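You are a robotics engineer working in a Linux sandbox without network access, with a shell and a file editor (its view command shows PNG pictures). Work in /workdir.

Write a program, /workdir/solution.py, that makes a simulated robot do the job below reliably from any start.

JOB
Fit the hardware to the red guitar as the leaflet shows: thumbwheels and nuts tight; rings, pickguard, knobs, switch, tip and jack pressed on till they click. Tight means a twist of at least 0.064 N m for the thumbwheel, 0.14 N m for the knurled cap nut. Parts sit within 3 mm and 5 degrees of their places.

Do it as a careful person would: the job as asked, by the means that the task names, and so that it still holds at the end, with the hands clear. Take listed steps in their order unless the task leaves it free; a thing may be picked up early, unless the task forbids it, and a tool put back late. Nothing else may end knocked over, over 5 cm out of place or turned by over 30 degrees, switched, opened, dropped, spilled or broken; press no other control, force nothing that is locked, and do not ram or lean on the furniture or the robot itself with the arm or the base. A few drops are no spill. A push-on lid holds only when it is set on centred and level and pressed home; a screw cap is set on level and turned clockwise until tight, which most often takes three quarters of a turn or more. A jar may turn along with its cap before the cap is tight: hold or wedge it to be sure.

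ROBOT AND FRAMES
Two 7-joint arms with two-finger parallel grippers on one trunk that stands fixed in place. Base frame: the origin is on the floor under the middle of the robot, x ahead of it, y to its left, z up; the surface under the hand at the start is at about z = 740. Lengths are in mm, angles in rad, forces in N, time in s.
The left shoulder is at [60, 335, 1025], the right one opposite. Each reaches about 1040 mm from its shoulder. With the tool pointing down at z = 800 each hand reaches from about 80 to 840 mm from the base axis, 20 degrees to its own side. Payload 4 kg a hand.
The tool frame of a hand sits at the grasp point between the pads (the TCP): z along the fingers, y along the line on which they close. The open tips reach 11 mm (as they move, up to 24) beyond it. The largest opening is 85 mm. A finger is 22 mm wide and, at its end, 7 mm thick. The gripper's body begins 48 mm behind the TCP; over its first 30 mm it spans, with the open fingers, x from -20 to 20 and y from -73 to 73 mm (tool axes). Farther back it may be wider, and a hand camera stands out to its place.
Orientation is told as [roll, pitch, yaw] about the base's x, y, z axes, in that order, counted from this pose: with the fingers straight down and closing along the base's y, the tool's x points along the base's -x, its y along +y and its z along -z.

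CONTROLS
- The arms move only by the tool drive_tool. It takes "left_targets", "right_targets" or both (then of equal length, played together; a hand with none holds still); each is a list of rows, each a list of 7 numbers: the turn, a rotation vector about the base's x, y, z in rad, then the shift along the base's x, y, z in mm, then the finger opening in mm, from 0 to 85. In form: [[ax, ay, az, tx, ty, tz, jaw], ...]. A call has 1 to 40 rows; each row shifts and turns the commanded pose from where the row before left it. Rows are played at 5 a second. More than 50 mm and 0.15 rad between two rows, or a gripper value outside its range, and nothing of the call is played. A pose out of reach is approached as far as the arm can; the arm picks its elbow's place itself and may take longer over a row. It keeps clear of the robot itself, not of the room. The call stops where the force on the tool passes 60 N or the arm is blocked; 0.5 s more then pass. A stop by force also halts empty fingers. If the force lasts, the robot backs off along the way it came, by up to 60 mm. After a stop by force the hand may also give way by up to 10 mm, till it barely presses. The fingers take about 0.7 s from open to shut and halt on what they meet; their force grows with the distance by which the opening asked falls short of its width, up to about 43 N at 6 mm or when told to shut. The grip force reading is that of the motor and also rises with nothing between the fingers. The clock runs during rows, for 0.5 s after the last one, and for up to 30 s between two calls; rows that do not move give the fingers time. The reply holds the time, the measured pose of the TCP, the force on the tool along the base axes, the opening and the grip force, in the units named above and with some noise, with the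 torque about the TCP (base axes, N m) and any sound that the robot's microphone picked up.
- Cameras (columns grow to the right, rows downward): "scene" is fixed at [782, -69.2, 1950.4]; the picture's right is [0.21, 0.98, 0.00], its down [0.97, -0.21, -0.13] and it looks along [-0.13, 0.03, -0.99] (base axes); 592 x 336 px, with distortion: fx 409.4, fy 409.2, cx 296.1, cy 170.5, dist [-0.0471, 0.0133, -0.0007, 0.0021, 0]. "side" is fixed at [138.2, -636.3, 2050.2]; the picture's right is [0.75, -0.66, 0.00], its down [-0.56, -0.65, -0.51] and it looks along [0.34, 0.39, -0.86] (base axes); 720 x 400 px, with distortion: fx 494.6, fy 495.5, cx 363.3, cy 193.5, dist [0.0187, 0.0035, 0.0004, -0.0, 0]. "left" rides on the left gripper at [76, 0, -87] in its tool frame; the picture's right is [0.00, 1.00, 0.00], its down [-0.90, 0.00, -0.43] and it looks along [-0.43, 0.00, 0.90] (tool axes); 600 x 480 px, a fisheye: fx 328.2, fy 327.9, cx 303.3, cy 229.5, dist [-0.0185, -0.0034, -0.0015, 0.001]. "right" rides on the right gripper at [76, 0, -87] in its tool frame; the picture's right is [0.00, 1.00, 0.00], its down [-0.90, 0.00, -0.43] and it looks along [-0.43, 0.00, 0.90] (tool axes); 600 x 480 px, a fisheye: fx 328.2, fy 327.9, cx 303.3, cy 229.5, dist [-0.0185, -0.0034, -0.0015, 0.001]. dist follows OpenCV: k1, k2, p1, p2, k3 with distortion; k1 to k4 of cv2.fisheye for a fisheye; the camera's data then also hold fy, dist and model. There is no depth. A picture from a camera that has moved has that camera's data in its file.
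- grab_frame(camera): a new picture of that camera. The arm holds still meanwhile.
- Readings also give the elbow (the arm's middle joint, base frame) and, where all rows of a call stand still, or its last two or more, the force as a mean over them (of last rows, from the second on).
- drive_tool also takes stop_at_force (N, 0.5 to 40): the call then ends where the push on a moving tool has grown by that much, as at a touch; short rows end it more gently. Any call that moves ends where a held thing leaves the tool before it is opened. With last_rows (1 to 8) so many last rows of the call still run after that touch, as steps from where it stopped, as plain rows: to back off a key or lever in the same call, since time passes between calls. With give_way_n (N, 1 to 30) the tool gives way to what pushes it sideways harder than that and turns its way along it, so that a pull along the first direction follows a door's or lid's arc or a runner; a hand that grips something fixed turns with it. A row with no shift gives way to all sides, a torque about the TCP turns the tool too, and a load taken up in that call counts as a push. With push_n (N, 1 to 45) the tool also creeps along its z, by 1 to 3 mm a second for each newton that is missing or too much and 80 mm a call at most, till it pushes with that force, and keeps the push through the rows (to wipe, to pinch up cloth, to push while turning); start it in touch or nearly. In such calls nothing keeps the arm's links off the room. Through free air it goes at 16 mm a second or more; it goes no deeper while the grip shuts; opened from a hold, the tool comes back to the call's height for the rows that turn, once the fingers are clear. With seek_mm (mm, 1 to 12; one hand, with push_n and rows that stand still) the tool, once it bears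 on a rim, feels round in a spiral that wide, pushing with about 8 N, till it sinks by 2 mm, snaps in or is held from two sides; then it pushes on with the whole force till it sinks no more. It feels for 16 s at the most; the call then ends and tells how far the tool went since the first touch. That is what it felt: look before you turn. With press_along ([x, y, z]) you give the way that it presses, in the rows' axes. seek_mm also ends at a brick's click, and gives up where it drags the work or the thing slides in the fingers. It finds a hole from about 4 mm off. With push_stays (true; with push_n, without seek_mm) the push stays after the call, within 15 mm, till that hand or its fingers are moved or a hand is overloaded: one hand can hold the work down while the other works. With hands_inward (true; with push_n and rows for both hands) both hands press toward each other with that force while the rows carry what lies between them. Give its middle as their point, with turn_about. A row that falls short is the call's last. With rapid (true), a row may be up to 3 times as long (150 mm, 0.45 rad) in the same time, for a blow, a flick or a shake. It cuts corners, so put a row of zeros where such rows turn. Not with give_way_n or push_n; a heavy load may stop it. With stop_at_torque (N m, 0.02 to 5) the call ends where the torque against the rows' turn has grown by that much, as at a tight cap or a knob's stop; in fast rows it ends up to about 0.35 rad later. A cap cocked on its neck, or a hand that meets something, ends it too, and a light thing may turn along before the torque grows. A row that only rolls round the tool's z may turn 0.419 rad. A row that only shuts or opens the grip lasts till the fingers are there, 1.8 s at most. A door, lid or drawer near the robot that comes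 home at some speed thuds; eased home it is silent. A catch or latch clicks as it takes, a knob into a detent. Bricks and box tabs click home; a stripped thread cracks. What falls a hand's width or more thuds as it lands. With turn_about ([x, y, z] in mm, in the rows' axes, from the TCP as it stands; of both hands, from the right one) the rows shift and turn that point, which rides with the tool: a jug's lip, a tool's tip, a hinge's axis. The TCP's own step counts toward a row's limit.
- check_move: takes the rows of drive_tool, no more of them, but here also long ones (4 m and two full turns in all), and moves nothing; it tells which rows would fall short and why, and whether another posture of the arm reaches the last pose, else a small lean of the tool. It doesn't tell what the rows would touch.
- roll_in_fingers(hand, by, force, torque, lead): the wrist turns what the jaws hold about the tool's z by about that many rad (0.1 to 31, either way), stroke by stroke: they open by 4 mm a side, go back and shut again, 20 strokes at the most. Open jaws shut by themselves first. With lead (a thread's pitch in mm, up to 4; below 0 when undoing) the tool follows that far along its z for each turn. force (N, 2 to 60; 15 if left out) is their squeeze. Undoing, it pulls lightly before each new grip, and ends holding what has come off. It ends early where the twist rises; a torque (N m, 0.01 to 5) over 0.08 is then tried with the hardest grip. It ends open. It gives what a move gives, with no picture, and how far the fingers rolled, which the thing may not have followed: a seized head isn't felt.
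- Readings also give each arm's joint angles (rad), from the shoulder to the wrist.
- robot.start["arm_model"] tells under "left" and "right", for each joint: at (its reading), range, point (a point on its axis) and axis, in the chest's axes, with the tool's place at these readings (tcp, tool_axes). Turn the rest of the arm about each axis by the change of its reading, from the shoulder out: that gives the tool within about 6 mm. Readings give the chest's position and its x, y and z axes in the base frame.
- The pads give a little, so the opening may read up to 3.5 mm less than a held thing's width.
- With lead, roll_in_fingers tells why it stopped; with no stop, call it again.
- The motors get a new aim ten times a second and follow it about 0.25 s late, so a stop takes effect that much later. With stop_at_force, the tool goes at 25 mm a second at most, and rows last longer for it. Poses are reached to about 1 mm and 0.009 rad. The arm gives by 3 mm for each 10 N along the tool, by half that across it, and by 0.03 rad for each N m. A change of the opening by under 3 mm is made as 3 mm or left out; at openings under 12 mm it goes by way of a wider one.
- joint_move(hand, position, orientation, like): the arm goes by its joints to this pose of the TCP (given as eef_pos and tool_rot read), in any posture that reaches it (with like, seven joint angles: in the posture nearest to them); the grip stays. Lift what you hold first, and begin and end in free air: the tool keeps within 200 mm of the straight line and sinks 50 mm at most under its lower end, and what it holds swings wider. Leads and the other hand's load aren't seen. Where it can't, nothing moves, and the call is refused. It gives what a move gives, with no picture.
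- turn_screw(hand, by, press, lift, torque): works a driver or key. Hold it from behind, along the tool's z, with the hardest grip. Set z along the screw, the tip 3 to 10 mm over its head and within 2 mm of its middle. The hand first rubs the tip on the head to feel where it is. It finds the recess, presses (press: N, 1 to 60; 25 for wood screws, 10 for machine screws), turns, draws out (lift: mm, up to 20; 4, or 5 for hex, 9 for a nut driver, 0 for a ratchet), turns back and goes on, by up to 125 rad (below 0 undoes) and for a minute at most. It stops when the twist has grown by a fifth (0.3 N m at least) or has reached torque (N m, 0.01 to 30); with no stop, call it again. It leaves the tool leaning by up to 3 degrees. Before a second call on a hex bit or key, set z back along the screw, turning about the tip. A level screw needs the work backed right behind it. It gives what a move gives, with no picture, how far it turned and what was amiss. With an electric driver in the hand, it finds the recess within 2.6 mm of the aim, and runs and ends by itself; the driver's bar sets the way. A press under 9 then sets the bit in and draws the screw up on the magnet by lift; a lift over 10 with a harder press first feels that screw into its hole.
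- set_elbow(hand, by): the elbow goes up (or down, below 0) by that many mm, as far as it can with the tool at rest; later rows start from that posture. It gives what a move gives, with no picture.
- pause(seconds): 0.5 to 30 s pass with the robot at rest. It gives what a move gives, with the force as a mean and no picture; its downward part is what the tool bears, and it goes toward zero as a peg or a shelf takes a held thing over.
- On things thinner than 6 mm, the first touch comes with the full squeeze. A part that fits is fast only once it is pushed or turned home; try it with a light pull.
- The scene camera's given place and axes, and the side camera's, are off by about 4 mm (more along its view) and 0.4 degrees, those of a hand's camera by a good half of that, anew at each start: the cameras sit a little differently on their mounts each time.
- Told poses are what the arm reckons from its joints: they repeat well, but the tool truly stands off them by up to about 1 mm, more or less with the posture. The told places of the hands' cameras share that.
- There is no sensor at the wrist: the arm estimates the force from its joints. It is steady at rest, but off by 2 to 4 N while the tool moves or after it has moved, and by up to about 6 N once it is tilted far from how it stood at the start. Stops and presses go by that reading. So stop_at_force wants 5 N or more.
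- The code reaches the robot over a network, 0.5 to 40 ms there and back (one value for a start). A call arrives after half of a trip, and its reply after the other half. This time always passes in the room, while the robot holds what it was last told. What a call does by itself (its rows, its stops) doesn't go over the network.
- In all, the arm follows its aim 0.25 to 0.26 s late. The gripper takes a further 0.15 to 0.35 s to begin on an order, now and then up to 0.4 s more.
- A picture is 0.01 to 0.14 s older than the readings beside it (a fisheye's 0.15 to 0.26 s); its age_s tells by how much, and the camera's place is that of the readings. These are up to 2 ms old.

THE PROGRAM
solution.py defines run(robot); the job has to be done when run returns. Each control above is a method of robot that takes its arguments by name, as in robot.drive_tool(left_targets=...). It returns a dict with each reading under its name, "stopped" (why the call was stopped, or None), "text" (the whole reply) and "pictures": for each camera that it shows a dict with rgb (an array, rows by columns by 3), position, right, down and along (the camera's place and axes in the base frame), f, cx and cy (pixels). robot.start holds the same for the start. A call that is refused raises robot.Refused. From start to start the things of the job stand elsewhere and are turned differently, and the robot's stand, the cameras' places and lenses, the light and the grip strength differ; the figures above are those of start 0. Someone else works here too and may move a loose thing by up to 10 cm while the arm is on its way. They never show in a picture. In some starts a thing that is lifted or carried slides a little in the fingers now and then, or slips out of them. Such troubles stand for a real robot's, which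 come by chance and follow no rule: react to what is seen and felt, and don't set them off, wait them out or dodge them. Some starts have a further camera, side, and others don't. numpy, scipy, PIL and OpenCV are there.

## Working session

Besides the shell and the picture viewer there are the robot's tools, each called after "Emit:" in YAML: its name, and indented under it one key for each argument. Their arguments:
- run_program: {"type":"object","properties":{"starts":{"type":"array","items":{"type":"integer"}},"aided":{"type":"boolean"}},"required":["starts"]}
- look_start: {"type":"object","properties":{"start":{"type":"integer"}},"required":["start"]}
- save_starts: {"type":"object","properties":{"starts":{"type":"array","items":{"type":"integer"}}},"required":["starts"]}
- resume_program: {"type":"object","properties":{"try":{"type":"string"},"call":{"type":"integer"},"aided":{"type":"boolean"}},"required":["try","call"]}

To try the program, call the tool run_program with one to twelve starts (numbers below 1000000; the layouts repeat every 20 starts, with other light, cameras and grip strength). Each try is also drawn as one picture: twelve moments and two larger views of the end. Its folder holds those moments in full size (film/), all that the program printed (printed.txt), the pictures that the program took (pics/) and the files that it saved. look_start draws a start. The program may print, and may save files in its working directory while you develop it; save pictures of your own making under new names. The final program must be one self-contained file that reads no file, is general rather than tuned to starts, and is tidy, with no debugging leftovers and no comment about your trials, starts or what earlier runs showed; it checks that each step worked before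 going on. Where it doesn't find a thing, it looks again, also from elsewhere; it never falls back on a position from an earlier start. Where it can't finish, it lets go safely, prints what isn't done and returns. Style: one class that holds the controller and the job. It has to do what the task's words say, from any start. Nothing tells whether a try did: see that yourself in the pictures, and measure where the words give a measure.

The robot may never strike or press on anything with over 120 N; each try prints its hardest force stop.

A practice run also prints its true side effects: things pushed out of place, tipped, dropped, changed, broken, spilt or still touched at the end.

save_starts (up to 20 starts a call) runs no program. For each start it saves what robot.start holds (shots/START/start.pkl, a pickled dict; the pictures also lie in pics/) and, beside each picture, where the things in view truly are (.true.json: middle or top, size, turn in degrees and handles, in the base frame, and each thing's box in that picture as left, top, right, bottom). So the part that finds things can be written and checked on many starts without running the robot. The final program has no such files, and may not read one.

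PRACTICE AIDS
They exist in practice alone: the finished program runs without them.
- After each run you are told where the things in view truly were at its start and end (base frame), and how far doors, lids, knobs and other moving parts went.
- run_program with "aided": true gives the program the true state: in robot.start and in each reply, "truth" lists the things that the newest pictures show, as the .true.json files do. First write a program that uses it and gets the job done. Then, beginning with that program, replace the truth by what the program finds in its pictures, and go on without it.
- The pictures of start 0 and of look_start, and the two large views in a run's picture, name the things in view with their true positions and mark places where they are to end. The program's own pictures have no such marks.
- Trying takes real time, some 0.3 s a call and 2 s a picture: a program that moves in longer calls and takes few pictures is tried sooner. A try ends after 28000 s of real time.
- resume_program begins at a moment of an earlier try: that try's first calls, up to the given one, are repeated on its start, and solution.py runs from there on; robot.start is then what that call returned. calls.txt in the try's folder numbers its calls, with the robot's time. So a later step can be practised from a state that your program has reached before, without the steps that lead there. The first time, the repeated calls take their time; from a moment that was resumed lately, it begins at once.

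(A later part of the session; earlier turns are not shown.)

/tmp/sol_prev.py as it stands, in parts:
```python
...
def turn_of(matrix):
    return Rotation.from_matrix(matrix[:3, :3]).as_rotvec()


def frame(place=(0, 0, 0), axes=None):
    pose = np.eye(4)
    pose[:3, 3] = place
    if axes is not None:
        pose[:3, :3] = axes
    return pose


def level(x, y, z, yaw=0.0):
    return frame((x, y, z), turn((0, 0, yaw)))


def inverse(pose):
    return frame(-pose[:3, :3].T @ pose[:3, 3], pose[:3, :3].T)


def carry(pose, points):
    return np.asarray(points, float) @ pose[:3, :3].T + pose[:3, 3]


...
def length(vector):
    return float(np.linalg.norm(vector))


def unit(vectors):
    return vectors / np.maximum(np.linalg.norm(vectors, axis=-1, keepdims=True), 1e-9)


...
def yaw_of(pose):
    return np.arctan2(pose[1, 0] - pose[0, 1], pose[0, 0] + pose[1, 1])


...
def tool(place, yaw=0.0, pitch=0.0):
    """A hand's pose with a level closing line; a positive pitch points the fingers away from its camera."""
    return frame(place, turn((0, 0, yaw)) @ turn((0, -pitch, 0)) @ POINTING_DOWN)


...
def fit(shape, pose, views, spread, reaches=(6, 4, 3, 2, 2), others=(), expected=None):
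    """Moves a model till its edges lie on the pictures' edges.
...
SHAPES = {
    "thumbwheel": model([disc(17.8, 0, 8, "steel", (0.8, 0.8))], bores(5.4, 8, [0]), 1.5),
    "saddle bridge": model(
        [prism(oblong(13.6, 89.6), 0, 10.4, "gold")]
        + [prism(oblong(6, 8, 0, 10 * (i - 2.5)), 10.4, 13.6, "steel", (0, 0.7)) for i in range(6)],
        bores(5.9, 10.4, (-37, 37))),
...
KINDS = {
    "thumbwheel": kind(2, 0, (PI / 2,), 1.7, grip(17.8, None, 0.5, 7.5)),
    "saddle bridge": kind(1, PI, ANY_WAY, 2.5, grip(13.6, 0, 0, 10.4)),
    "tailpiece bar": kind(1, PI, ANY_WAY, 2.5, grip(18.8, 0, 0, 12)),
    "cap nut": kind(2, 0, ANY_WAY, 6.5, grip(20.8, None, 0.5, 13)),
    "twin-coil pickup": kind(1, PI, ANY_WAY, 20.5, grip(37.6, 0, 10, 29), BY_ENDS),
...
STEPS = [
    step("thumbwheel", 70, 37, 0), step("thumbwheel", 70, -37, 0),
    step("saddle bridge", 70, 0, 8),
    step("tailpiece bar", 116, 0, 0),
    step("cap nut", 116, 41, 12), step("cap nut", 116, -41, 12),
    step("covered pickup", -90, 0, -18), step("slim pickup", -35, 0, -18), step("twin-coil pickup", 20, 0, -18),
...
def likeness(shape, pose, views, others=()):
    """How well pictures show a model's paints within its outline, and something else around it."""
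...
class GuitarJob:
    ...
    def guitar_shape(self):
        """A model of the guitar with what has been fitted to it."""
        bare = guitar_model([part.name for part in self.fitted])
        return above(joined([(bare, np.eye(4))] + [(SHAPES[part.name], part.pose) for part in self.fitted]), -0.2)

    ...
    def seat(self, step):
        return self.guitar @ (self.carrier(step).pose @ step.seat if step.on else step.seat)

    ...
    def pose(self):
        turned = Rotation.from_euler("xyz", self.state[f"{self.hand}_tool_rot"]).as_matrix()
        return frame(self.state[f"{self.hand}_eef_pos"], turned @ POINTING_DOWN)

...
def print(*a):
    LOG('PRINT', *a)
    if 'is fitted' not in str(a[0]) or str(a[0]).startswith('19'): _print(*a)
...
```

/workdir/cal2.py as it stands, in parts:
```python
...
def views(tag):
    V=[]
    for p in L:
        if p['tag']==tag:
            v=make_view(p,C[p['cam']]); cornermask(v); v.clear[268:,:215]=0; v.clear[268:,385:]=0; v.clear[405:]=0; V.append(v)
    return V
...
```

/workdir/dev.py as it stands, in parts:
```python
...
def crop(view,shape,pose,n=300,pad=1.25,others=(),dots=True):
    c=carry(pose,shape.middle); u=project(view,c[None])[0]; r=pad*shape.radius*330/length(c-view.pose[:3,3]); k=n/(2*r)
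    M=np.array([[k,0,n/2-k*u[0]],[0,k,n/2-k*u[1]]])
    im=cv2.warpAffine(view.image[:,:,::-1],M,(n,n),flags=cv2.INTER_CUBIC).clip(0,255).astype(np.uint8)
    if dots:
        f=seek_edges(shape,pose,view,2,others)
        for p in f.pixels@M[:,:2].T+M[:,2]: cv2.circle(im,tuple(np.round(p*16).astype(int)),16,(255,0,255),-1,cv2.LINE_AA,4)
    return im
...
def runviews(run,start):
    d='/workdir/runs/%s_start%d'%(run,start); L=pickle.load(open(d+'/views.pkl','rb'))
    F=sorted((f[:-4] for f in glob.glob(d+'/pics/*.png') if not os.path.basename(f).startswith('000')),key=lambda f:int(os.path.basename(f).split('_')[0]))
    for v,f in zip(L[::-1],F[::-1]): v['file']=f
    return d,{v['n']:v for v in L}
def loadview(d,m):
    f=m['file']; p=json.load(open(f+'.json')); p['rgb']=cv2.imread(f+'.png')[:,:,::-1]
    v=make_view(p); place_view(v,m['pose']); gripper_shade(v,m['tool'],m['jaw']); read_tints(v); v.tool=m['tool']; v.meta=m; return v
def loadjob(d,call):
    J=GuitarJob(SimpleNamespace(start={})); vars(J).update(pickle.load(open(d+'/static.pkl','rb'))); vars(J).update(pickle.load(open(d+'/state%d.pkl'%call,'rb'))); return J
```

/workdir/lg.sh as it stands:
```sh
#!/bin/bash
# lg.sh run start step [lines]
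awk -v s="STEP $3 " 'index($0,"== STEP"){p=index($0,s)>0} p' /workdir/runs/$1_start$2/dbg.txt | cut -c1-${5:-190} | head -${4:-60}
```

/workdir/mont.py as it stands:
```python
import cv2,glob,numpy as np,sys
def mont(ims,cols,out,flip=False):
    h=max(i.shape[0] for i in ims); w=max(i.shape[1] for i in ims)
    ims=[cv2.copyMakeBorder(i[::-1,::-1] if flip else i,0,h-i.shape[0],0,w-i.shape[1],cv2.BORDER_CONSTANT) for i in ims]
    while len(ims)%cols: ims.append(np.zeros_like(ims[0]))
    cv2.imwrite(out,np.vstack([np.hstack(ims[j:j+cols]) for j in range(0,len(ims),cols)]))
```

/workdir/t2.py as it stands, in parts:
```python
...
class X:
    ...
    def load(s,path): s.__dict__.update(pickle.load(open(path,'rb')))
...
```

```bash
cd /workdir && cat > r4.py <<'E'
from dev import *
import sys
cv2.setNumThreads(1)
S=pickle.load(open('v/loads.pkl','rb')); k=int(sys.argv[1]); out=[]
for j,q in enumerate(S[k::2]):
    v=loadview(q['d'],q['meta']); sh=SHAPES[q['name']]; rnd=KINDS[q['name']].grips[0].across is None
    for off in ((0,0,0),(0,0,-5),(0,0,-9),(-3,0,-3))[:4 if j%3==0 else 1]:
        G=frame(off)@q['gripped']
        g=v.tool@G; sp=(0.03,0.03,0.001 if rnd else 0.03,1,1,0.5)
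        C=[fit(sh,g,[v],sp,(5,4,3,2,2),expected=g)]
        for x,z in ((-6,-5),(-3,-2),(0,4),(0,8),(3,2),(6,5)): C.append(fit(sh,v.tool@frame((x,0,z))@G,[v],(0.1,0.1,sp[2],2,2,2)))
        out.append(dict(s=q['s'],n=q['n'],name=q['name'],fitting=q['fitting'],off=off,G=G,true=q['gripped'],eye=carry(inverse(v.tool),v.pose[:3,3]),C=[(inverse(v.tool)@p,s,*likeness(sh,p,[v])) for p,s in C]))
pickle.dump(out,open('v/loadres%d.pkl'%k,'wb'))
E
time (python r4.py 0 & python r4.py 1; wait)
```

```text
real	0m51.204s
user	1m39.305s
sys	0m1.028s
```

```bash
cd /workdir && cat > r5.py <<'E'
from dev import *
import collections
R=pickle.load(open('v/loadres0.pkl','rb'))+pickle.load(open('v/loadres1.pkl','rb'))
def decide(q,k,apart):
    sh=SHAPES[q['name']]; ends=np.vstack([(0,0,0),sh.middle]); C=q['C']
    m=[s*(a+.1)*(b+.2) for p,s,a,b in C]
    rays=lambda p: unit(carry(p,ends)-q['eye'])
    far=length(carry(C[0][0],sh.middle)-q['eye'])
    for i in range(1,len(C)):
        m[i]*=(far*np.linalg.norm(rays(C[i][0])-rays(C[0][0]),axis=1).max()>apart)/k
    i=int(np.argmax(m)); p=C[i][0]
    d=lambda a,b: np.linalg.norm(carry(a,ends)-carry(b,ends),axis=1).max()
    return i,d(p,q['G']),d(p,q['true']),C[i][1],m[i]*k/max(m[0],1e-6),p
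for k in (1.1,1.2,1.4):
  for apart in (1.2,1.6,2.2):
    fp=[];fn=collections.Counter();N=0
    for q in R:
        i,sl,er,sh,ra,p=decide(q,k,apart)
        if q['off']==(0,0,0):
            if sl>2 or sh<.2: fp.append(q)
        else:
            N+=1
            if sl<2 and sh>.2: fn[q['off']]+=1
    print(k,apart,'alarms',len(fp),'missed',dict(fn),'of',N)
for q in sorted(R,key=lambda q:(q['s'],q['n'])):
    i,sl,er,sh,ra,p=decide(q,1.2,1.6)
    if q['off']==(0,0,0) and (sl>1.5 or sh<.25): print(q['s'],q['n'],q['name'],q['fitting'],i,'%.1f sh %.2f ratio %.2f'%(sl,sh,ra),np.round((p-q['G'])[:3,3],1),np.round(np.degrees(turn_of(p@inverse(q['G'])))))
print(collections.Counter((q['name'],q['off']) for q in R if q['off']!=(0,0,0) and decide(q,1.2,1.6)[1]<2 and decide(q,1.2,1.6)[3]>.2))
E
python r5.py
```

```text
1.1 1.2 alarms 21 missed {(0, 0, -5): 14} of 588
1.1 1.6 alarms 15 missed {(0, 0, -5): 25, (-3, 0, -3): 1} of 588
1.1 2.2 alarms 10 missed {(0, 0, -5): 44, (-3, 0, -3): 1} of 588
1.2 1.2 alarms 16 missed {(0, 0, -5): 17, (0, 0, -9): 1} of 588
1.2 1.6 alarms 11 missed {(0, 0, -5): 27, (-3, 0, -3): 1, (0, 0, -9): 1} of 588
1.2 2.2 alarms 9 missed {(0, 0, -5): 47, (-3, 0, -3): 1, (0, 0, -9): 1} of 588
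1.4 1.2 alarms 14 missed {(0, 0, -5): 33, (-3, 0, -3): 4, (0, 0, -9): 2} of 588
1.4 1.6 alarms 11 missed {(0, 0, -5): 42, (-3, 0, -3): 4, (0, 0, -9): 2} of 588
1.4 2.2 alarms 9 missed {(0, 0, -5): 59, (-3, 0, -3): 5, (0, 0, -9): 2} of 588
21 335 twin-coil pickup False 4 4.9 sh 0.81 ratio 3.76 [ 1.3 -0.   4.7] [-0. -2.  0.]
21 438 pickguard False 5 3.0 sh 0.71 ratio 2.18 [ 0.3 -2.2 -2. ] [11. -1. -0.]
22 190 tailpiece bar False 4 9.0 sh 0.71 ratio 2.22 [ 4.4 -1.   7.4] [ 4. -3.  2.]
23 781 switch tip False 2 2.0 sh 0.62 ratio 3.25 [-1.3  0.4 -0.6] [-1.  3. -1.]
27 155 saddle bridge False 3 6.3 sh 0.53 ratio 1.66 [-1.5 -0.2  6.1] [0. 4. 1.]
29 674 switch False 0 1.5 sh 0.56 ratio 1.20 [ 1.2 -0.2  0.6] [ 1. -1.  0.]
52 285 covered pickup True 3 5.7 sh 0.66 ratio 4.87 [-0.6  0.1  5.7] [-0. -1. -0.]
55 628 pickguard False 0 1.8 sh 0.35 ratio 1.20 [-0.4 -1.6  0.6] [ 1. -1.  1.]
55 857 switch tip False 3 3.9 sh 0.72 ratio 1.44 [-1.9  1.9  2.8] [-2.  0. -4.]
56 395 twin-coil pickup True 0 2.5 sh 0.52 ratio 1.20 [ 2.2 -0.4  1.1] [1. 2. 0.]
57 442 covered pickup True 4 6.1 sh 0.58 ratio 4.27 [-0.4  0.4  6.1] [-1.  1. -0.]
57 491 slim pickup True 0 2.2 sh 0.70 ratio 1.20 [2.1 0.  0.4] [-0.  2. -0.]
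58 291 cap nut True 2 4.1 sh 0.38 ratio 1.94 [-3.4 -0.  -2.3] [0. 0. 0.]
58 681 pickguard False 5 2.8 sh 0.42 ratio 1.60 [1.4 1.4 2. ] [-8. -1.  2.]
Counter({('control plate', (0, 0, -5)): 8, ('jack', (0, 0, -5)): 5, ('saddle bridge', (0, 0, -5)): 3, ('switch', (0, 0, -5)): 3, ('thumbwheel', (0, 0, -5)): 3, ('slim pickup', (0, 0, -5)): 2, ('cap nut', (0, 0, -5)): 2, ('control plate', (-3, 0, -3)): 1, ('control knob', (0, 0, -5)): 1, ('cap nut', (0, 0, -9)): 1})
```

```bash
cd /workdir && cat > r6.py <<'E'
from dev import *
exec(open('r5.py').read().split('for k in (1.1')[0])
S={(q['s'],q['n']):q for q in pickle.load(open('v/loads.pkl','rb'))}
rows=[]
for key in [(27,155),(55,857),(58,291),(57,491),(58,681),(21,438),(23,781),(56,395)]:
    q=next(q for q in R if (q['s'],q['n'])==key and q['off']==(0,0,0)); v=loadview(S[key]['d'],S[key]['meta']); sh=SHAPES[q['name']]
    p=decide(q,1.2,1.6)[5]
    rows.append(np.vstack([crop(v,sh,v.tool@q['G'],220,1.5),crop(v,sh,v.tool@p,220,1.5),crop(v,sh,v.tool@p,220,1.5,dots=False)]))
cv2.imwrite('v/a.png',np.hstack(rows))
E
python r6.py
```

```text
(no output)
```

View /workdir/v/a.png

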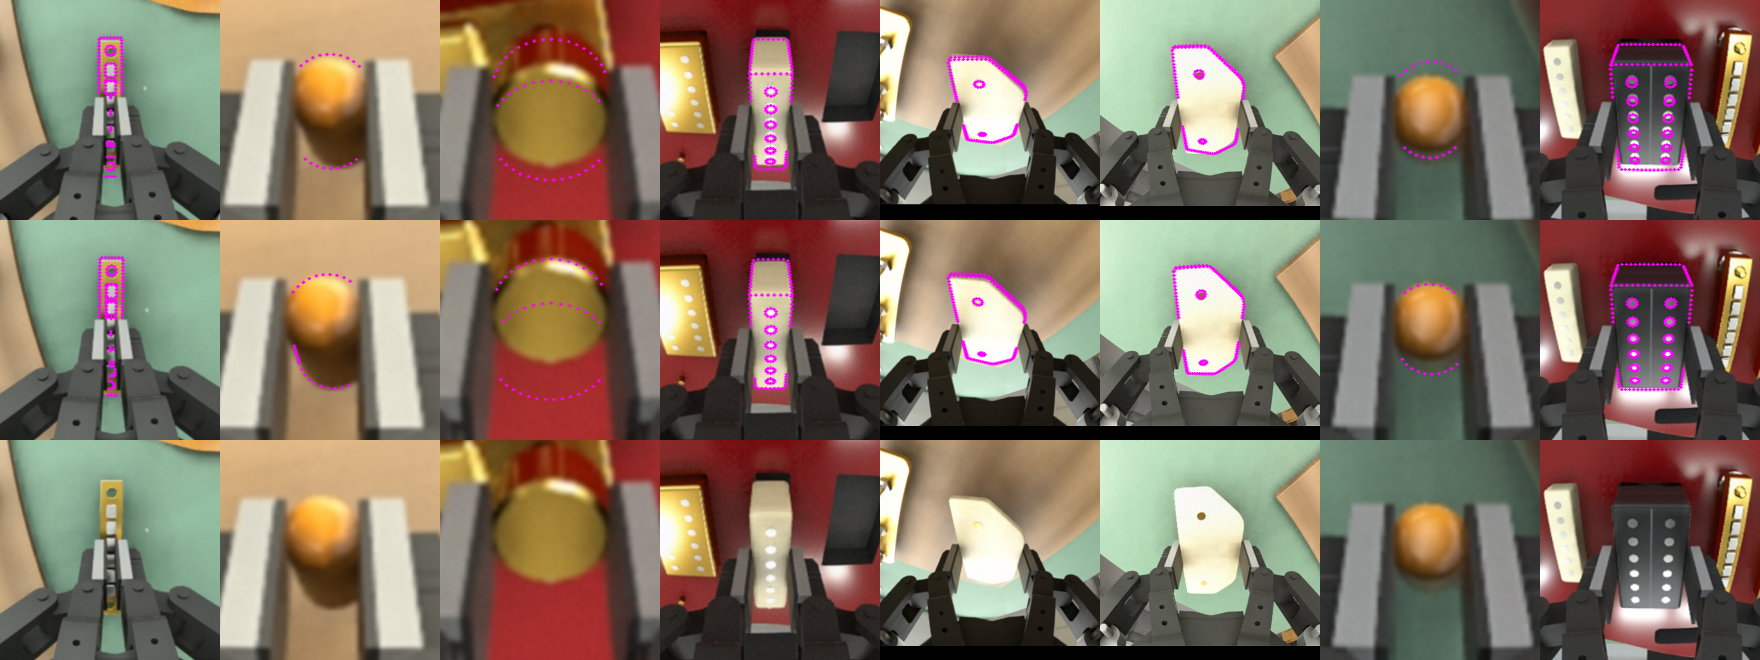

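```bash
cd /workdir && cat > r7.py <<'E'
from dev import *
import re,collections
T=collections.defaultdict(list)
for d in sorted(glob.glob('runs/02[23]_start*')):
    V={v['n']:v for v in pickle.load(open(d+'/views.pkl','rb'))}; name=None; last={}
    for l in open(d+'/dbg.txt'):
        m=re.match(r'\d+ \d+ == STEP (\d+) (.*) cpu',l)
        if m: name=m[2]; k=int(m[1])
        m=re.match(r'(\d+) \d+ +push 6 +\[(.*?)\]',l)
        if m:
            n=int(m[1]); g=V[max(q for q in V if q<=n)]['guitar']; p=np.array(m[2].split(),float)
            last[k]=(name,p[2],carry(g,p)[2]-784,carry(g,p*(1,1,0))[2]-784,p[0]-STEPS[k-1].seat[0,3],p[1]-STEPS[k-1].seat[1,3],d[-2:])
    for k,r in last.items(): T[r[0]].append(r[1:])
for n,r in T.items():
    a=np.array([q[:5] for q in r]); ok=np.abs(a[:,1]-np.median(a[:,1]))<3; a=a[ok]
    print('%-17s n %d rel %.2f sd %.2f | abs %.2f sd %.2f | gz %.2f sd %.2f corr(abs,gz) %.2f | dx %.2f sd %.2f dy %.2f sd %.2f'%(n,len(a),a[:,0].mean(),a[:,0].std(),a[:,1].mean(),a[:,1].std(),a[:,2].mean(),a[:,2].std(),np.corrcoef(a[:,1],a[:,2])[0,1],a[:,3].mean(),a[:,3].std(),a[:,4].mean(),a[:,4].std()))
E
python r7.py
```

```text
thumbwheel        n 46 rel 2.80 sd 0.52 | abs 2.47 sd 0.42 | gz -0.33 sd 0.34 corr(abs,gz) 0.06 | dx -0.19 sd 0.32 dy 0.07 sd 0.19
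saddle bridge     n 23 rel 8.60 sd 0.53 | abs 8.36 sd 0.33 | gz -0.24 sd 0.50 corr(abs,gz) 0.25 | dx -0.27 sd 0.37 dy 0.43 sd 0.39
tailpiece bar     n 23 rel 0.33 sd 0.54 | abs 0.07 sd 0.26 | gz -0.25 sd 0.56 corr(abs,gz) 0.30 | dx -0.26 sd 0.33 dy 0.40 sd 0.38
cap nut           n 45 rel 18.32 sd 0.63 | abs 17.82 sd 0.33 | gz -0.50 sd 0.63 corr(abs,gz) 0.26 | dx 0.04 sd 0.34 dy 0.04 sd 0.25
covered pickup    n 22 rel -17.44 sd 0.33 | abs -17.91 sd 0.34 | gz -0.47 sd 0.55 corr(abs,gz) 0.83 | dx 0.25 sd 0.33 dy 0.46 sd 0.33
slim pickup       n 21 rel -17.08 sd 0.43 | abs -17.77 sd 0.29 | gz -0.69 sd 0.55 corr(abs,gz) 0.63 | dx 0.30 sd 0.41 dy 0.83 sd 0.39
twin-coil pickup  n 22 rel -16.96 sd 0.49 | abs -17.83 sd 0.33 | gz -0.87 sd 0.61 corr(abs,gz) 0.60 | dx 0.34 sd 0.49 dy 0.71 sd 0.44
pickup ring       n 43 rel 1.36 sd 0.45 | abs 0.75 sd 0.40 | gz -0.60 sd 0.68 corr(abs,gz) 0.78 | dx 0.16 sd 0.31 dy 0.30 sd 0.28
pickguard         n 21 rel 1.59 sd 0.55 | abs 1.43 sd 0.31 | gz -0.15 sd 0.56 corr(abs,gz) 0.29 | dx 0.27 sd 0.30 dy 0.12 sd 0.23
control plate     n 19 rel -11.52 sd 0.56 | abs -11.81 sd 0.58 | gz -0.30 sd 0.55 corr(abs,gz) 0.51 | dx 0.14 sd 0.47 dy 0.41 sd 0.34
control knob      n 50 rel 9.52 sd 0.90 | abs 9.32 sd 0.55 | gz -0.19 sd 0.78 corr(abs,gz) 0.12 | dx 87.85 sd 0.42 dy -110.85 sd 0.50
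jack              n 16 rel -14.03 sd 0.70 | abs -14.80 sd 0.19 | gz -0.77 sd 0.66 corr(abs,gz) -0.06 | dx -0.24 sd 0.27 dy 0.19 sd 0.49
switch            n 19 rel -14.38 sd 0.47 | abs -14.75 sd 0.26 | gz -0.36 sd 0.43 corr(abs,gz) 0.11 | dx -0.10 sd 0.34 dy 0.68 sd 0.36
switch tip        n 9 rel 21.82 sd 0.84 | abs 21.98 sd 0.75 | gz 0.16 sd 0.39 corr(abs,gz) 0.03 | dx -130.04 sd 0.22 dy 92.32 sd 0.40
```

```bash
cd /workdir && cat > r8.py <<'E'
from dev import *
import re,collections,sys
cv2.setNumThreads(1)
T=[]
for d in sorted(glob.glob('runs/02[23]_start*'))[int(sys.argv[1])::2]:
    d,V=runviews(d[5:8],int(d.split('start')[1])); name=None; last={}
    for l in open(d+'/dbg.txt'):
        m=re.match(r'(\d+) \d+ == STEP (\d+) (.*) cpu',l)
        if m: name=m[3]; k=int(m[2]); st=int(m[1])
        m=re.match(r'(\d+) \d+ +push 6 +\[(.*?)\]',l)
        if m: last[k]=(name,st,max(q for q in V if q<=int(m[1])),np.array(m[2].split(),float))
    for k,(name,st,n,p) in last.items():
        if STEPS[k-1].on or V[n]['load'] is None: continue
        J=loadjob(d,st); v=loadview(d,V[n]); g=V[n]['guitar']; P=carry(g,p); J.guitar=g
        o=[(SHAPES[name],v.tool@V[n]['load'][1])]; sh=J.guitar_shape(); e=level(*g[:2,3],784,yaw_of(g)); r=[]
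        for sp,ex in (((0.002,0.002,0.01,2,2,0.5),g),((0.002,0.002,0.01,2,2,0.5),e),((0.001,0.001,0.01,2,2,0.2),e),((1e-4,1e-4,0.01,2,2,0.01),e)):
            q,s=fit(sh,ex,[v],sp,(5,3,2,2),o); dd=P-carry(q,STEPS[k-1].seat[:3,3]); h=v.tool[:3,:3].T@(dd*(1,1,0))
            r.append((h[0],h[1],s,carry(q,STEPS[k-1].seat[:3,3]*(1,1,0))[2]-784))
        T.append((name,r))
pickle.dump(T,open('v/gz%s.pkl'%sys.argv[1],'wb'))
E
time (python r8.py 0 & python r8.py 1; wait); python - <<'E'
import pickle,numpy as np
T=pickle.load(open('/workdir/v/gz0.pkl','rb'))+pickle.load(open('/workdir/v/gz1.pkl','rb'))
for n in list(dict.fromkeys(t[0] for t in T))+[None]:
    a=np.array([t[1] for t in T if n in (t[0],None)])
    print('%-17s'%n,' | '.join('x %5.2f/%.2f y %5.2f/%.2f s%.2f z%.2f'%(a[:,i,0].mean(),a[:,i,0].std(),a[:,i,1].mean(),a[:,i,1].std(),a[:,i,2].mean(),a[:,i,3].std()) for i in range(4)))
E
```

```text
thumbwheel        x  0.17/0.34 y -0.05/0.21 s0.81 z0.42 | x  0.16/0.34 y -0.06/0.22 s0.80 z0.35 | x  0.15/0.33 y -0.09/0.25 s0.79 z0.18 | x  0.13/0.33 y -0.13/0.30 s0.76 z0.00
saddle bridge     x  0.43/0.39 y -0.27/0.36 s0.83 z0.52 | x  0.44/0.39 y -0.31/0.38 s0.83 z0.42 | x  0.41/0.42 y -0.38/0.41 s0.80 z0.20 | x  0.36/0.46 y -0.46/0.48 s0.77 z0.00
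tailpiece bar     x  0.40/0.38 y -0.26/0.32 s0.70 z0.56 | x  0.41/0.37 y -0.29/0.33 s0.70 z0.37 | x  0.31/0.39 y -0.39/0.40 s0.67 z0.15 | x  0.22/0.43 y -0.46/0.44 s0.64 z0.00
cap nut           x -0.01/0.31 y  0.06/0.29 s0.60 z0.67 | x -0.06/0.31 y  0.03/0.30 s0.60 z0.48 | x -0.15/0.33 y -0.09/0.34 s0.58 z0.21 | x -0.22/0.37 y -0.18/0.40 s0.56 z0.00
covered pickup    x  0.46/0.32 y  0.26/0.33 s0.62 z0.57 | x  0.42/0.33 y  0.29/0.34 s0.62 z0.49 | x  0.34/0.36 y  0.43/0.46 s0.60 z0.15 | x  0.29/0.36 y  0.52/0.51 s0.59 z0.00
slim pickup       x  0.84/0.38 y  0.26/0.44 s0.55 z0.63 | x  0.78/0.38 y  0.26/0.44 s0.55 z0.55 | x  0.63/0.44 y  0.35/0.46 s0.53 z0.23 | x  0.42/0.62 y  0.52/0.56 s0.49 z0.00
twin-coil pickup  x  0.72/0.44 y  0.34/0.49 s0.53 z0.61 | x  0.64/0.42 y  0.37/0.50 s0.52 z0.51 | x  0.51/0.42 y  0.46/0.55 s0.49 z0.26 | x  0.33/0.41 y  0.68/0.58 s0.44 z0.00
pickup ring       x  0.27/0.28 y  0.16/0.31 s0.57 z0.70 | x  0.25/0.26 y  0.20/0.30 s0.56 z0.56 | x  0.16/0.25 y  0.26/0.35 s0.55 z0.29 | x  0.01/0.30 y  0.21/0.42 s0.52 z0.00
pickguard         x  0.17/0.36 y -0.20/0.18 s0.57 z0.57 | x  0.16/0.37 y -0.18/0.19 s0.57 z0.48 | x  0.13/0.38 y -0.25/0.32 s0.55 z0.24 | x  0.10/0.37 y -0.35/0.53 s0.53 z0.00
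control plate     x  0.10/0.51 y -0.37/0.36 s0.55 z0.56 | x -0.01/0.46 y -0.42/0.42 s0.55 z0.38 | x -0.13/0.52 y -0.52/0.59 s0.54 z0.12 | x -0.15/0.52 y -0.57/0.67 s0.53 z0.00
jack              x  0.33/0.37 y  0.05/0.33 s0.59 z0.66 | x  0.33/0.38 y -0.03/0.30 s0.58 z0.50 | x  0.31/0.39 y -0.14/0.26 s0.57 z0.27 | x  0.26/0.39 y -0.29/0.34 s0.56 z0.00
switch            x  0.55/0.36 y -0.19/0.46 s0.71 z0.44 | x  0.44/0.31 y -0.08/0.39 s0.71 z0.21 | x  0.41/0.34 y -0.04/0.41 s0.71 z0.12 | x  0.38/0.37 y -0.01/0.43 s0.70 z0.00
None              x  0.32/0.43 y -0.00/0.40 s0.64 z0.62 | x  0.29/0.42 y -0.00/0.41 s0.64 z0.49 | x  0.21/0.43 y -0.02/0.49 s0.62 z0.24 | x  0.13/0.45 y -0.04/0.59 s0.60 z0.00
real	0m32.543s
user	0m57.107s
sys	0m1.441s
```

```bash
cd /workdir && cat runs/02[23]_start*/dbg.txt | grep " stopped " | sed 's/^[0-9]* [0-9]* *//; s/[0-9.]\+/N/g' | sort | uniq -c | sort -rn | cut -c1-260; cat runs/02[23]_start*/dbg.txt | grep PRINT | grep -v "is fitted" | sed 's/^[0-9]* [0-9]* *//' | sort | uniq -c | sort -rn | cut -c1-200; grep -B6 -A12 "left the tool" runs/023_start*/dbg.txt | cut -c1-200 | head -90
```

```text
    184 stopped the twist at the wrist rose to the torque asked for
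     13 stopped stopped in row N (right hand): it sank and bears again, or is held from two sides; the commanded pose is now the measured one
     10 stopped stopped in row N (right hand): the held thing left the tool; the commanded pose is now the measured one
      8 stopped stopped in row N (left hand): it sank and bears again, or is held from two sides; the commanded pose is now the measured one
      5 stopped stopped in row N (left hand): the held thing left the tool; the commanded pose is now the measured one
      1 PRINT The twin-coil pickup: the arm stopped in row N (right hand): the held thing left the tool; the commanded pose is now the measured one
      1 PRINT The twin-coil pickup: the arm stopped in row N (left hand): the held thing left the tool; the commanded pose is now the measured one
      1 PRINT The pickguard: the arm stopped in row N (left hand): the held thing left the tool; the commanded pose is now the measured one
     87 PRINT The switch tip: it has slid in the fingers
     40 PRINT The cap nut: it has slid in the fingers
     20 PRINT The thumbwheel: it has slid in the fingers
     13 PRINT The thumbwheel: it did not come fast
     10 PRINT The cap nut: the arm does not get there
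      5 PRINT Not done (the switch tip could not be fitted): switch tip
      4 PRINT The pickguard: the fingers did not close on it
      3 PRINT The cap nut: it slipped out of the fingers
      2 PRINT The twin-coil pickup: it slipped out of the fingers
      2 PRINT The tailpiece bar: it is no longer where it was seen
      2 PRINT The switch: it slipped out of the fingers
      2 PRINT The slim pickup: it has slid in the fingers
      2 PRINT The pickguard: it has slid in the fingers
      2 PRINT The jack: it slipped out of the fingers
      2 PRINT The covered pickup: it has slid in the fingers
      2 PRINT The control plate: it has slid in the fingers
      2 PRINT The control knob: it slipped out of the fingers
      2 PRINT Not done (the control plate could not be fitted): control plate, control knob, control knob, control knob, jack, switch, switch tip
      1 PRINT The twin-coil pickup: the arm stopped in row 4 (left hand): the held thing left the tool; the commanded pose is now the measured one
      1 PRINT The twin-coil pickup: the arm stopped in row 1 (right hand): the held thing left the tool; the commanded pose is now the measured one
      1 PRINT The twin-coil pickup: it is no longer where it was seen
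      1 PRINT The twin-coil pickup: it has slid in the fingers
      1 PRINT The thumbwheel: it is no longer where it was seen
      1 PRINT The slim pickup: it slipped out of the fingers
      1 PRINT The pickup ring: it slipped out of the fingers
      1 PRINT The pickguard: the arm stopped in row 7 (left hand): the held thing left the tool; the commanded pose is now the measured one
      1 PRINT The pickguard: it slipped out of the fingers
      1 PRINT The pickguard: it is no longer where it was seen
      1 PRINT The covered pickup: the fingers did not close on it
      1 PRINT The covered pickup: it slipped out of the fingers
      1 PRINT The control plate: it does not sit on its seat
      1 PRINT Not done (no control knob is to be seen): control knob, jack, switch, switch tip
      1 PRINT Not done (no cap nut is to be seen): cap nut, covered pickup, slim pickup, twin-coil pickup, pickup ring, pickup ring, pickguard, control plate, control knob, control knob, control knob,
runs/023_start52/dbg.txt-554 1458    confirm 0.62 [-0.7 -0.3 -0.0] 0.00
runs/023_start52/dbg.txt-554 1458 PRINT 14 of 19: the control knob is fitted
runs/023_start52/dbg.txt-554 1458 == STEP 15 control knob cpu 40.56
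runs/023_start52/dbg.txt-562 1472  inspect control knob [525.0 -446.8 756.8] y4 t0 s0.42 -> control knob [524.8 -447.0 756.7] y8 t0 s0.47 [7.1 6.2 7.5 8.8 14.4] ['contr t179 y10 0.11']
runs/023_start52/dbg.txt-562 1472  pick right pitch 0.00 cost 0.01 open 35.60 to seat
runs/023_start52/dbg.txt-569 1482    width 21.60 held [-0.2 0.0 29.5]
runs/023_start52/dbg.txt:573 1488    stopped stopped in row 1 (right hand): the held thing left the tool; the commanded pose is now the measured one
runs/023_start52/dbg.txt-573 1488 PRINT The control knob: it slipped out of the fingers
runs/023_start52/dbg.txt-580 1503  search control knob 3
runs/023_start52/dbg.txt-580 1503    new control knob [467.7 -165.7 793.0] y-1 t179 s0.19
runs/023_start52/dbg.txt-587 1514  inspect control knob [479.1 -438.7 756.8] y3 t0 s0.40 -> control knob [479.3 -438.7 756.7] y2 t0 s0.45 [6.8 6.3 7.3 8.4 12.1] ['contr t179 y16 0.10']
runs/023_start52/dbg.txt-587 1514  pick right pitch 0.00 cost 0.01 open 35.60 to seat
runs/023_start52/dbg.txt-594 1524    width 21.60 held [0.3 0.0 29.3]
runs/023_start52/dbg.txt-599 1532    load slid 0.17 0.67 [0.1 -0.0 -0.2] [-0.0 0.3 -0.0]
runs/023_start52/dbg.txt-599 1532    guitar 0.59 [0.1 -0.2 -0.5]
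runs/023_start52/dbg.txt-601 1533    load slid 0.19 0.64 [0.0 0.1 -0.2] [-0.2 0.2 0.0]
runs/023_start52/dbg.txt-601 1533    guitar 0.57 [-0.1 0.1 0.2]
runs/023_start52/dbg.txt-604 1538    push 6  [87.1 -110.4 17.5] [-0.7, -2.4, 5.5]
runs/023_start52/dbg.txt-605 1538    stopped stopped in row 7 (right hand): it sank and bears again, or is held from two sides; the commanded pose is now the measured one
--
runs/023_start54/dbg.txt-324 866 PRINT The cap nut: it has slid in the fingers
runs/023_start54/dbg.txt-328 870    load slid 0.48 0.46 [0.4 -0.0 0.2] [-0.0 -0.1 -0.0]
runs/023_start54/dbg.txt-332 877    set down cap nut [596.9 -349.1 755.0] y15 t0 s2.00
runs/023_start54/dbg.txt-341 892  inspect cap nut [596.9 -349.1 755.0] y15 t0 s2.00 -> cap nut [596.3 -349.4 755.0] y14 t0 s0.33 [5.2 7.9 8.2 -10.0 2.4] ['cap n t180 y-20 0.16']
runs/023_start54/dbg.txt-341 892  pick right pitch -0.00 cost 0.00 open 34.80 to seat
runs/023_start54/dbg.txt-348 902    width 20.50 held [-0.5 0.0 30.6]
runs/023_start54/dbg.txt:351 904    stopped stopped in row 7 (right hand): the held thing left the tool; the commanded pose is now the measured one
runs/023_start54/dbg.txt-351 906 PRINT The cap nut: it slipped out of the fingers
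runs/023_start54/dbg.txt-358 918  search cap nut 3
runs/023_start54/dbg.txt-358 918    new cap nut [611.7 -208.9 793.9] y-74 t88 s0.15
runs/023_start54/dbg.txt-362 930  inspect cap nut [611.7 -208.9 793.9] y-74 t88 s0.15 -> None None None
runs/023_start54/dbg.txt-368 945  search cap nut 3
runs/023_start54/dbg.txt-397 1008  search cap nut 14
runs/023_start54/dbg.txt-397 1008    new cap nut [610.9 -209.7 794.6] y-106 t89 s0.13
runs/023_start54/dbg.txt-402 1024  inspect cap nut [610.9 -209.7 794.6] y-106 t89 s0.13 -> None None None
runs/023_start54/dbg.txt-408 1039  search cap nut 3
runs/023_start54/dbg.txt-438 1092  search cap nut 14
runs/023_start54/dbg.txt-438 1092    new slim pickup [946.3 239.5 754.7] y127 t2 s0.33
runs/023_start54/dbg.txt-438 1092    new slim pickup [946.4 239.5 754.5] y127 t2 s0.36
--
runs/023_start56/dbg.txt-311 1015    confirm 0.55 [0.3 0.1 -0.3] 0.00
runs/023_start56/dbg.txt-311 1015 PRINT 6 of 19: the cap nut is fitted
runs/023_start56/dbg.txt-311 1015 == STEP 7 covered pickup cpu 29.02
runs/023_start56/dbg.txt-316 1028  inspect covered pickup [670.2 464.4 762.5] y121 t0 s0.59 -> covered pickup [670.8 464.7 763.1] y121 t0 s0.52 [5.7 7.9 7.7 8.7 1.8] ['cover t180 y102 0.23']
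runs/023_start56/dbg.txt-316 1028  pick left pitch 0.00 cost 0.02 open 51.60 to seat
runs/023_start56/dbg.txt-321 1037    width 37.90 held [0.0 0.0 43.4]
runs/023_start56/dbg.txt:324 1039    stopped stopped in row 10 (left hand): the held thing left the tool; the commanded pose is now the measured one
runs/023_start56/dbg.txt-324 1042 PRINT The covered pickup: it slipped out of the fingers
runs/023_start56/dbg.txt-331 1056  search covered pickup 3
runs/023_start56/dbg.txt-331 1056    new covered pickup [581.0 254.8 798.1] y105 t1 s0.38
runs/023_start56/dbg.txt-335 1065  inspect covered pickup [581.0 254.8 798.1] y105 t1 s0.38 -> covered pickup [580.7 254.9 799.1] y105 t0 s0.36 [5.5 7.1 6.0 8.6 5.4] ['cover t180 y-16 0.15']
runs/023_start56/dbg.txt-335 1065  pick left pitch -0.00 cost 0.00 open 51.60 to seat
runs/023_start56/dbg.txt-340 1074    width 37.90 held [0.1 -0.0 43.7]
runs/023_start56/dbg.txt-345 1078    load slid 0.23 0.57 [0.0 -0.0 -0.2] [0.1 0.5 -0.3]
runs/023_start56/dbg.txt-345 1078    guitar 0.63 [0.5 -0.9 0.2]
runs/023_start56/dbg.txt-347 1080    load slid 0.21 0.58 [0.0 -0.1 -0.2] [0.2 0.5 -0.3]
runs/023_start56/dbg.txt-347 1080    guitar 0.67 [0.2 -0.0 0.3]
runs/023_start56/dbg.txt-350 1086    push 6  [-89.4 0.3 -17.7] [-2.2, 0.8, 5.2]
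runs/023_start56/dbg.txt-355 1092    guitar 0.62 [-0.1 0.1 -0.0]
--
runs/023_start56/dbg.txt-395 1161 PRINT The twin-coil pickup: it has slid in the fingers
runs/023_start56/dbg.txt-399 1167    load slid 3.93 0.83 [-0.0 0.1 3.9] [-0.2 0.7 0.1]
runs/023_start56/dbg.txt-403 1174    set down twin-coil pickup [465.3 398.5 763.1] y30 t0 s2.00
runs/023_start56/dbg.txt-408 1182  inspect twin-coil pickup [465.3 398.5 763.1] y30 t0 s2.00 -> twin-coil pickup [465.6 397.7 763.1] y30 t0 s0.48 [6.0 8.4 6.6 8.3 10.4] ['twin- t178 y-141 0.19']
runs/023_start56/dbg.txt-408 1182  pick left pitch 0.00 cost 0.01 open 51.60 to seat
runs/023_start56/dbg.txt-413 1194    width 37.90 held [0.8 0.0 43.7]
runs/023_start56/dbg.txt:416 1196    stopped stopped in row 4 (left hand): the held thing left the tool; the commanded pose is now the measured one
runs/023_start56/dbg.txt:416 1197 PRINT The twin-coil pickup: the arm stopped in row 4 (left hand): the held thing left the tool; the commanded pose is now the measured one
runs/023_start56/dbg.txt-417 1199 PRINT The twin-coil pickup: it slipped out of the fingers
runs/023_start56/dbg.txt-424 1216  search twin-coil pickup 3
runs/023_start56/dbg.txt-424 1216    new twin-coil pickup [425.3 341.6 766.1] y-160 t89 s0.40
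runs/023_start56/dbg.txt-428 1223  inspect twin-coil pickup [425.3 341.6 766.1] y-160 t89 s0.40 -> twin-coil pickup [425.5 341.7 766.9] y-160 t90 s0.32 [6.1 8.3 8.1 -10.0 9.8] ['twin- t90 y20 0.31']
runs/023_start56/dbg.txt-428 1223  pick right pitch 37.50 cost 1.98 open 83.55 to [465.4 -201.2 748.0]
runs/023_start56/dbg.txt-436 1248    width 70.00 held [-11.7 0.0 16.1]
runs/023_start56/dbg.txt-441 1257    load slid 1.70 0.59 [0.7 0.2 1.5] [-0.2 3.5 -0.3]
runs/023_start56/dbg.txt-444 1262    set down twin-coil pickup [465.5 -200.3 764.3] y120 t3 s2.00
runs/023_start56/dbg.txt-450 1276  inspect twin-coil pickup [465.5 -200.3 764.3] y120 t3 s2.00 -> twin-coil pickup [465.6 -201.1 763.1] y120 t0 s0.61 [7.1 7.7 7.2 9.0 1.6] ['twin- t179 y-67 0.22']
runs/023_start56/dbg.txt-450 1276  pick right pitch 0.00 cost 0.03 open 51.60 to seat
runs/023_start56/dbg.txt-455 1285    width 37.90 held [-0.6 0.0 44.4]
runs/023_start56/dbg.txt:457 1286    stopped stopped in row 1 (right hand): the held thing left the tool; the commanded pose is now the measured one
runs/023_start56/dbg.txt:457 1287 PRINT The twin-coil pickup: the arm stopped in row 1 (right hand): the held thing left the tool; the commanded pose is now the measured one
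runs/023_start56/dbg.txt-458 1288 PRINT The twin-coil pickup: it slipped out of the fingers
runs/023_start56/dbg.txt-465 1303  search twin-coil pickup 3
runs/023_start56/dbg.txt-465 1303    new twin-coil pickup [467.2 -202.2 762.6] y119 t0 s0.64
runs/023_start56/dbg.txt-469 1312  inspect twin-coil pickup [467.2 -202.2 762.6] y119 t0 s0.64 -> twin-coil pickup [467.0 -202.1 763.1] y119 t0 s0.58 [6.9 7.8 7.2 8.6 5.0] ['twin- t179 y-69 0.22']
runs/023_start56/dbg.txt-469 1312  pick right pitch 0.00 cost 0.03 open 51.60 to seat
runs/023_start56/dbg.txt-474 1321    width 37.90 held [0.2 -0.0 43.3]
runs/023_start56/dbg.txt-479 1327    load slid 0.45 0.73 [0.4 -0.1 -0.1] [0.2 0.7 0.1]
runs/023_start56/dbg.txt-479 1327    guitar 0.53 [-0.7 0.8 0.2]
runs/023_start56/dbg.txt-481 1328    load slid 0.48 0.73 [0.5 -0.1 -0.1] [0.2 0.7 0.1]
```

```bash
cd /workdir && ./lg.sh 023 49 1 34; ./lg.sh 023 49 2 34; grep -n "STEP" runs/023_start49/dbg.txt
```

```text
39 48 == STEP 1 thumbwheel cpu 15.74
47 75  inspect thumbwheel [357.1 -313.2 751.0] y-0 t0 s0.65 -> thumbwheel [357.1 -313.1 752.0] y-0 t0 s0.43 [4.8 7.0 8.1 9.3 3.5] []
47 75  pick right pitch -0.00 cost 0.47 open 31.80 to seat
54 84    width 17.60 held [-0.4 0.0 26.1]
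59 91    load slid 3.41 0.70 [-2.0 0.2 2.8] [-1.0 0.5 -0.0]
59 91 PRINT The thumbwheel: it has slid in the fingers
63 96    load slid 0.10 0.62 [0.1 -0.0 0.0] [0.1 0.4 -0.0]
66 102    set down thumbwheel [343.5 72.7 744.0] y60 t0 s2.00
75 116  inspect thumbwheel [343.5 72.7 744.0] y60 t0 s2.00 -> thumbwheel [344.1 72.6 744.0] y62 t0 s0.43 [4.7 7.2 9.2 7.4 5.2] []
75 116  pick left pitch 0.00 cost 0.04 open 31.80 to seat
83 136    width 17.60 held [-0.0 0.0 26.4]
88 142    load slid 3.34 0.74 [-2.0 0.1 2.5] [-0.3 2.7 0.0]
88 142 PRINT The thumbwheel: it has slid in the fingers
92 147    load slid 0.35 0.67 [-0.3 -0.0 0.0] [0.0 0.4 -0.0]
96 154    set down thumbwheel [343.2 -150.4 744.0] y-30 t0 s2.00
107 179  inspect thumbwheel [343.2 -150.4 744.0] y-30 t0 s2.00 -> thumbwheel [342.8 -149.6 744.0] y-29 t0 s0.40 [4.7 6.7 9.1 7.6 8.0] []
107 179  pick right pitch -0.00 cost 0.16 open 31.80 to seat
114 189    width 18.00 held [-0.4 -0.0 26.8]
119 195    load slid 3.69 0.68 [-2.1 -0.2 3.0] [0.5 1.9 0.0]
119 195 PRINT The thumbwheel: it has slid in the fingers
123 200    load slid 0.21 0.62 [-0.2 -0.0 0.0] [-0.0 0.4 0.0]
127 207    set down thumbwheel [343.7 73.1 744.0] y15 t0 s2.00
136 221  inspect thumbwheel [343.7 73.1 744.0] y15 t0 s2.00 -> thumbwheel [344.3 73.1 744.0] y15 t0 s0.43 [5.1 7.2 9.2 6.3 9.3] []
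136 221  pick left pitch 0.00 cost 0.04 open 31.80 to seat
144 243    width 16.80 held [0.2 0.0 26.6]
149 249    load slid 0.25 0.68 [-0.2 -0.1 0.0] [0.1 0.4 -0.0]
149 249    guitar 0.84 [0.6 0.3 0.1]
151 251    load slid 0.20 0.65 [-0.2 -0.1 0.0] [0.1 0.4 0.0]
151 251    guitar 0.83 [0.1 -0.1 0.1]
154 257    push 6  [69.9 36.9 2.9] [-2.5, 2.4, 6.9]
156 258    rolled 14.84 6 by 23.60 [70.3 37.1 26.9] [0.3, 1.0, -0.1]
158 320    stopped the twist at the wrist rose to the torque asked for
158 320    rolled 3.94 4 by 8.80 [70.0 36.5 26.8] [0.4, 0.5, 1.0]
160 358    stopped the twist at the wrist rose to the torque asked for
163 373 == STEP 2 thumbwheel cpu 20.01
170 391  inspect thumbwheel [373.4 -381.6 749.7] y110 t45 s0.17 -> None None None
177 404  search thumbwheel 3
177 404    new thumbwheel [373.3 -381.0 749.9] y60 t46 s0.15
183 416  inspect thumbwheel [373.3 -381.0 749.9] y60 t46 s0.15 -> None None None
213 473  search thumbwheel 14
213 473    new thumbwheel [375.4 -382.9 748.1] y-84 t89 s0.26
222 499  inspect thumbwheel [375.4 -382.9 748.1] y-84 t89 s0.26 -> thumbwheel [373.4 -382.9 748.9] y94 t90 s0.17 [4.1 4.8 7.6 8.1 8.1] ['thumb t89 y-86 0.17']
222 499  pick right pitch 22.50 cost 1.10 open 31.80 to [465.8 -324.7 756.9]
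229 513    width 16.80 held [-2.3 0.0 20.2]
234 522    load slid 3.16 0.55 [-2.0 -0.1 2.4] [-0.2 0.9 0.1]
237 528    set down thumbwheel [465.2 -331.6 756.9] y-105 t90 s2.00
245 544  search thumbwheel 3
252 554  inspect thumbwheel [465.2 -331.6 756.9] y-105 t90 s2.00 -> thumbwheel [465.9 -329.5 756.9] y-106 t90 s0.20 [4.8 4.5 8.1 7.7 6.3] ['thumb t90 y75 0.20']
252 554  pick right pitch 30.00 cost 2.56 open 31.80 to [464.7 -328.6 751.6]
259 568    width 16.80 held [-6.0 0.0 23.8]
264 577    load slid 0.47 0.67 [0.2 -0.1 0.4] [-0.0 -0.2 -0.0]
267 583    set down thumbwheel [464.5 -327.4 756.6] y90 t0 s2.00
276 599  inspect thumbwheel [464.5 -327.4 756.6] y90 t0 s2.00 -> thumbwheel [464.7 -327.2 752.0] y90 t0 s0.63 [6.4 7.4 8.6 9.0 2.5] []
276 599  pick right pitch -0.00 cost 0.02 open 31.80 to seat
283 608    width 16.80 held [0.4 -0.0 26.4]
288 615    load slid 0.34 0.67 [-0.3 -0.1 -0.0] [-0.0 0.1 -0.0]
288 615    guitar 0.74 [-0.5 0.0 -0.2]
290 616    load slid 0.33 0.66 [-0.3 -0.1 -0.0] [-0.1 0.1 0.0]
290 616    guitar 0.76 [0.3 -0.2 0.1]
293 623    push 6  [70.1 -36.8 0.1] [0.2, 0.4, 5.7]
295 624    rolled 6.62 3 by 6.60 [69.3 -36.4 26.2] [1.5, 0.7, 0.3]
297 647    rolled 6.00 3 by 6.00 [69.5 -37.5 26.8] [1.6, -0.2, 0.9]
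299 679    rolled 6.00 3 by 6.00 [69.8 -36.4 25.7] [0.3, 1.2, 1.3]
301 711    rolled 6.00 3 by 6.00 [69.7 -36.8 27.0] [0.3, 1.2, 1.6]
303 743    rolled 6.00 3 by 6.00 [69.6 -37.1 26.3] [-0.2, 1.2, 0.6]
305 778    confirm
305 778 PRINT The thumbwheel: it did not come fast
313 788  inspect thumbwheel [477.0 -27.7 788.0] y109 t0 s2.00 -> thumbwheel [476.8 -26.8 788.0] y105 t0 s0.21 [5.3 5.2 8.5 5.2 30.0] []
21:39 48 == STEP 1 thumbwheel cpu 15.74
59:163 373 == STEP 2 thumbwheel cpu 20.01
```

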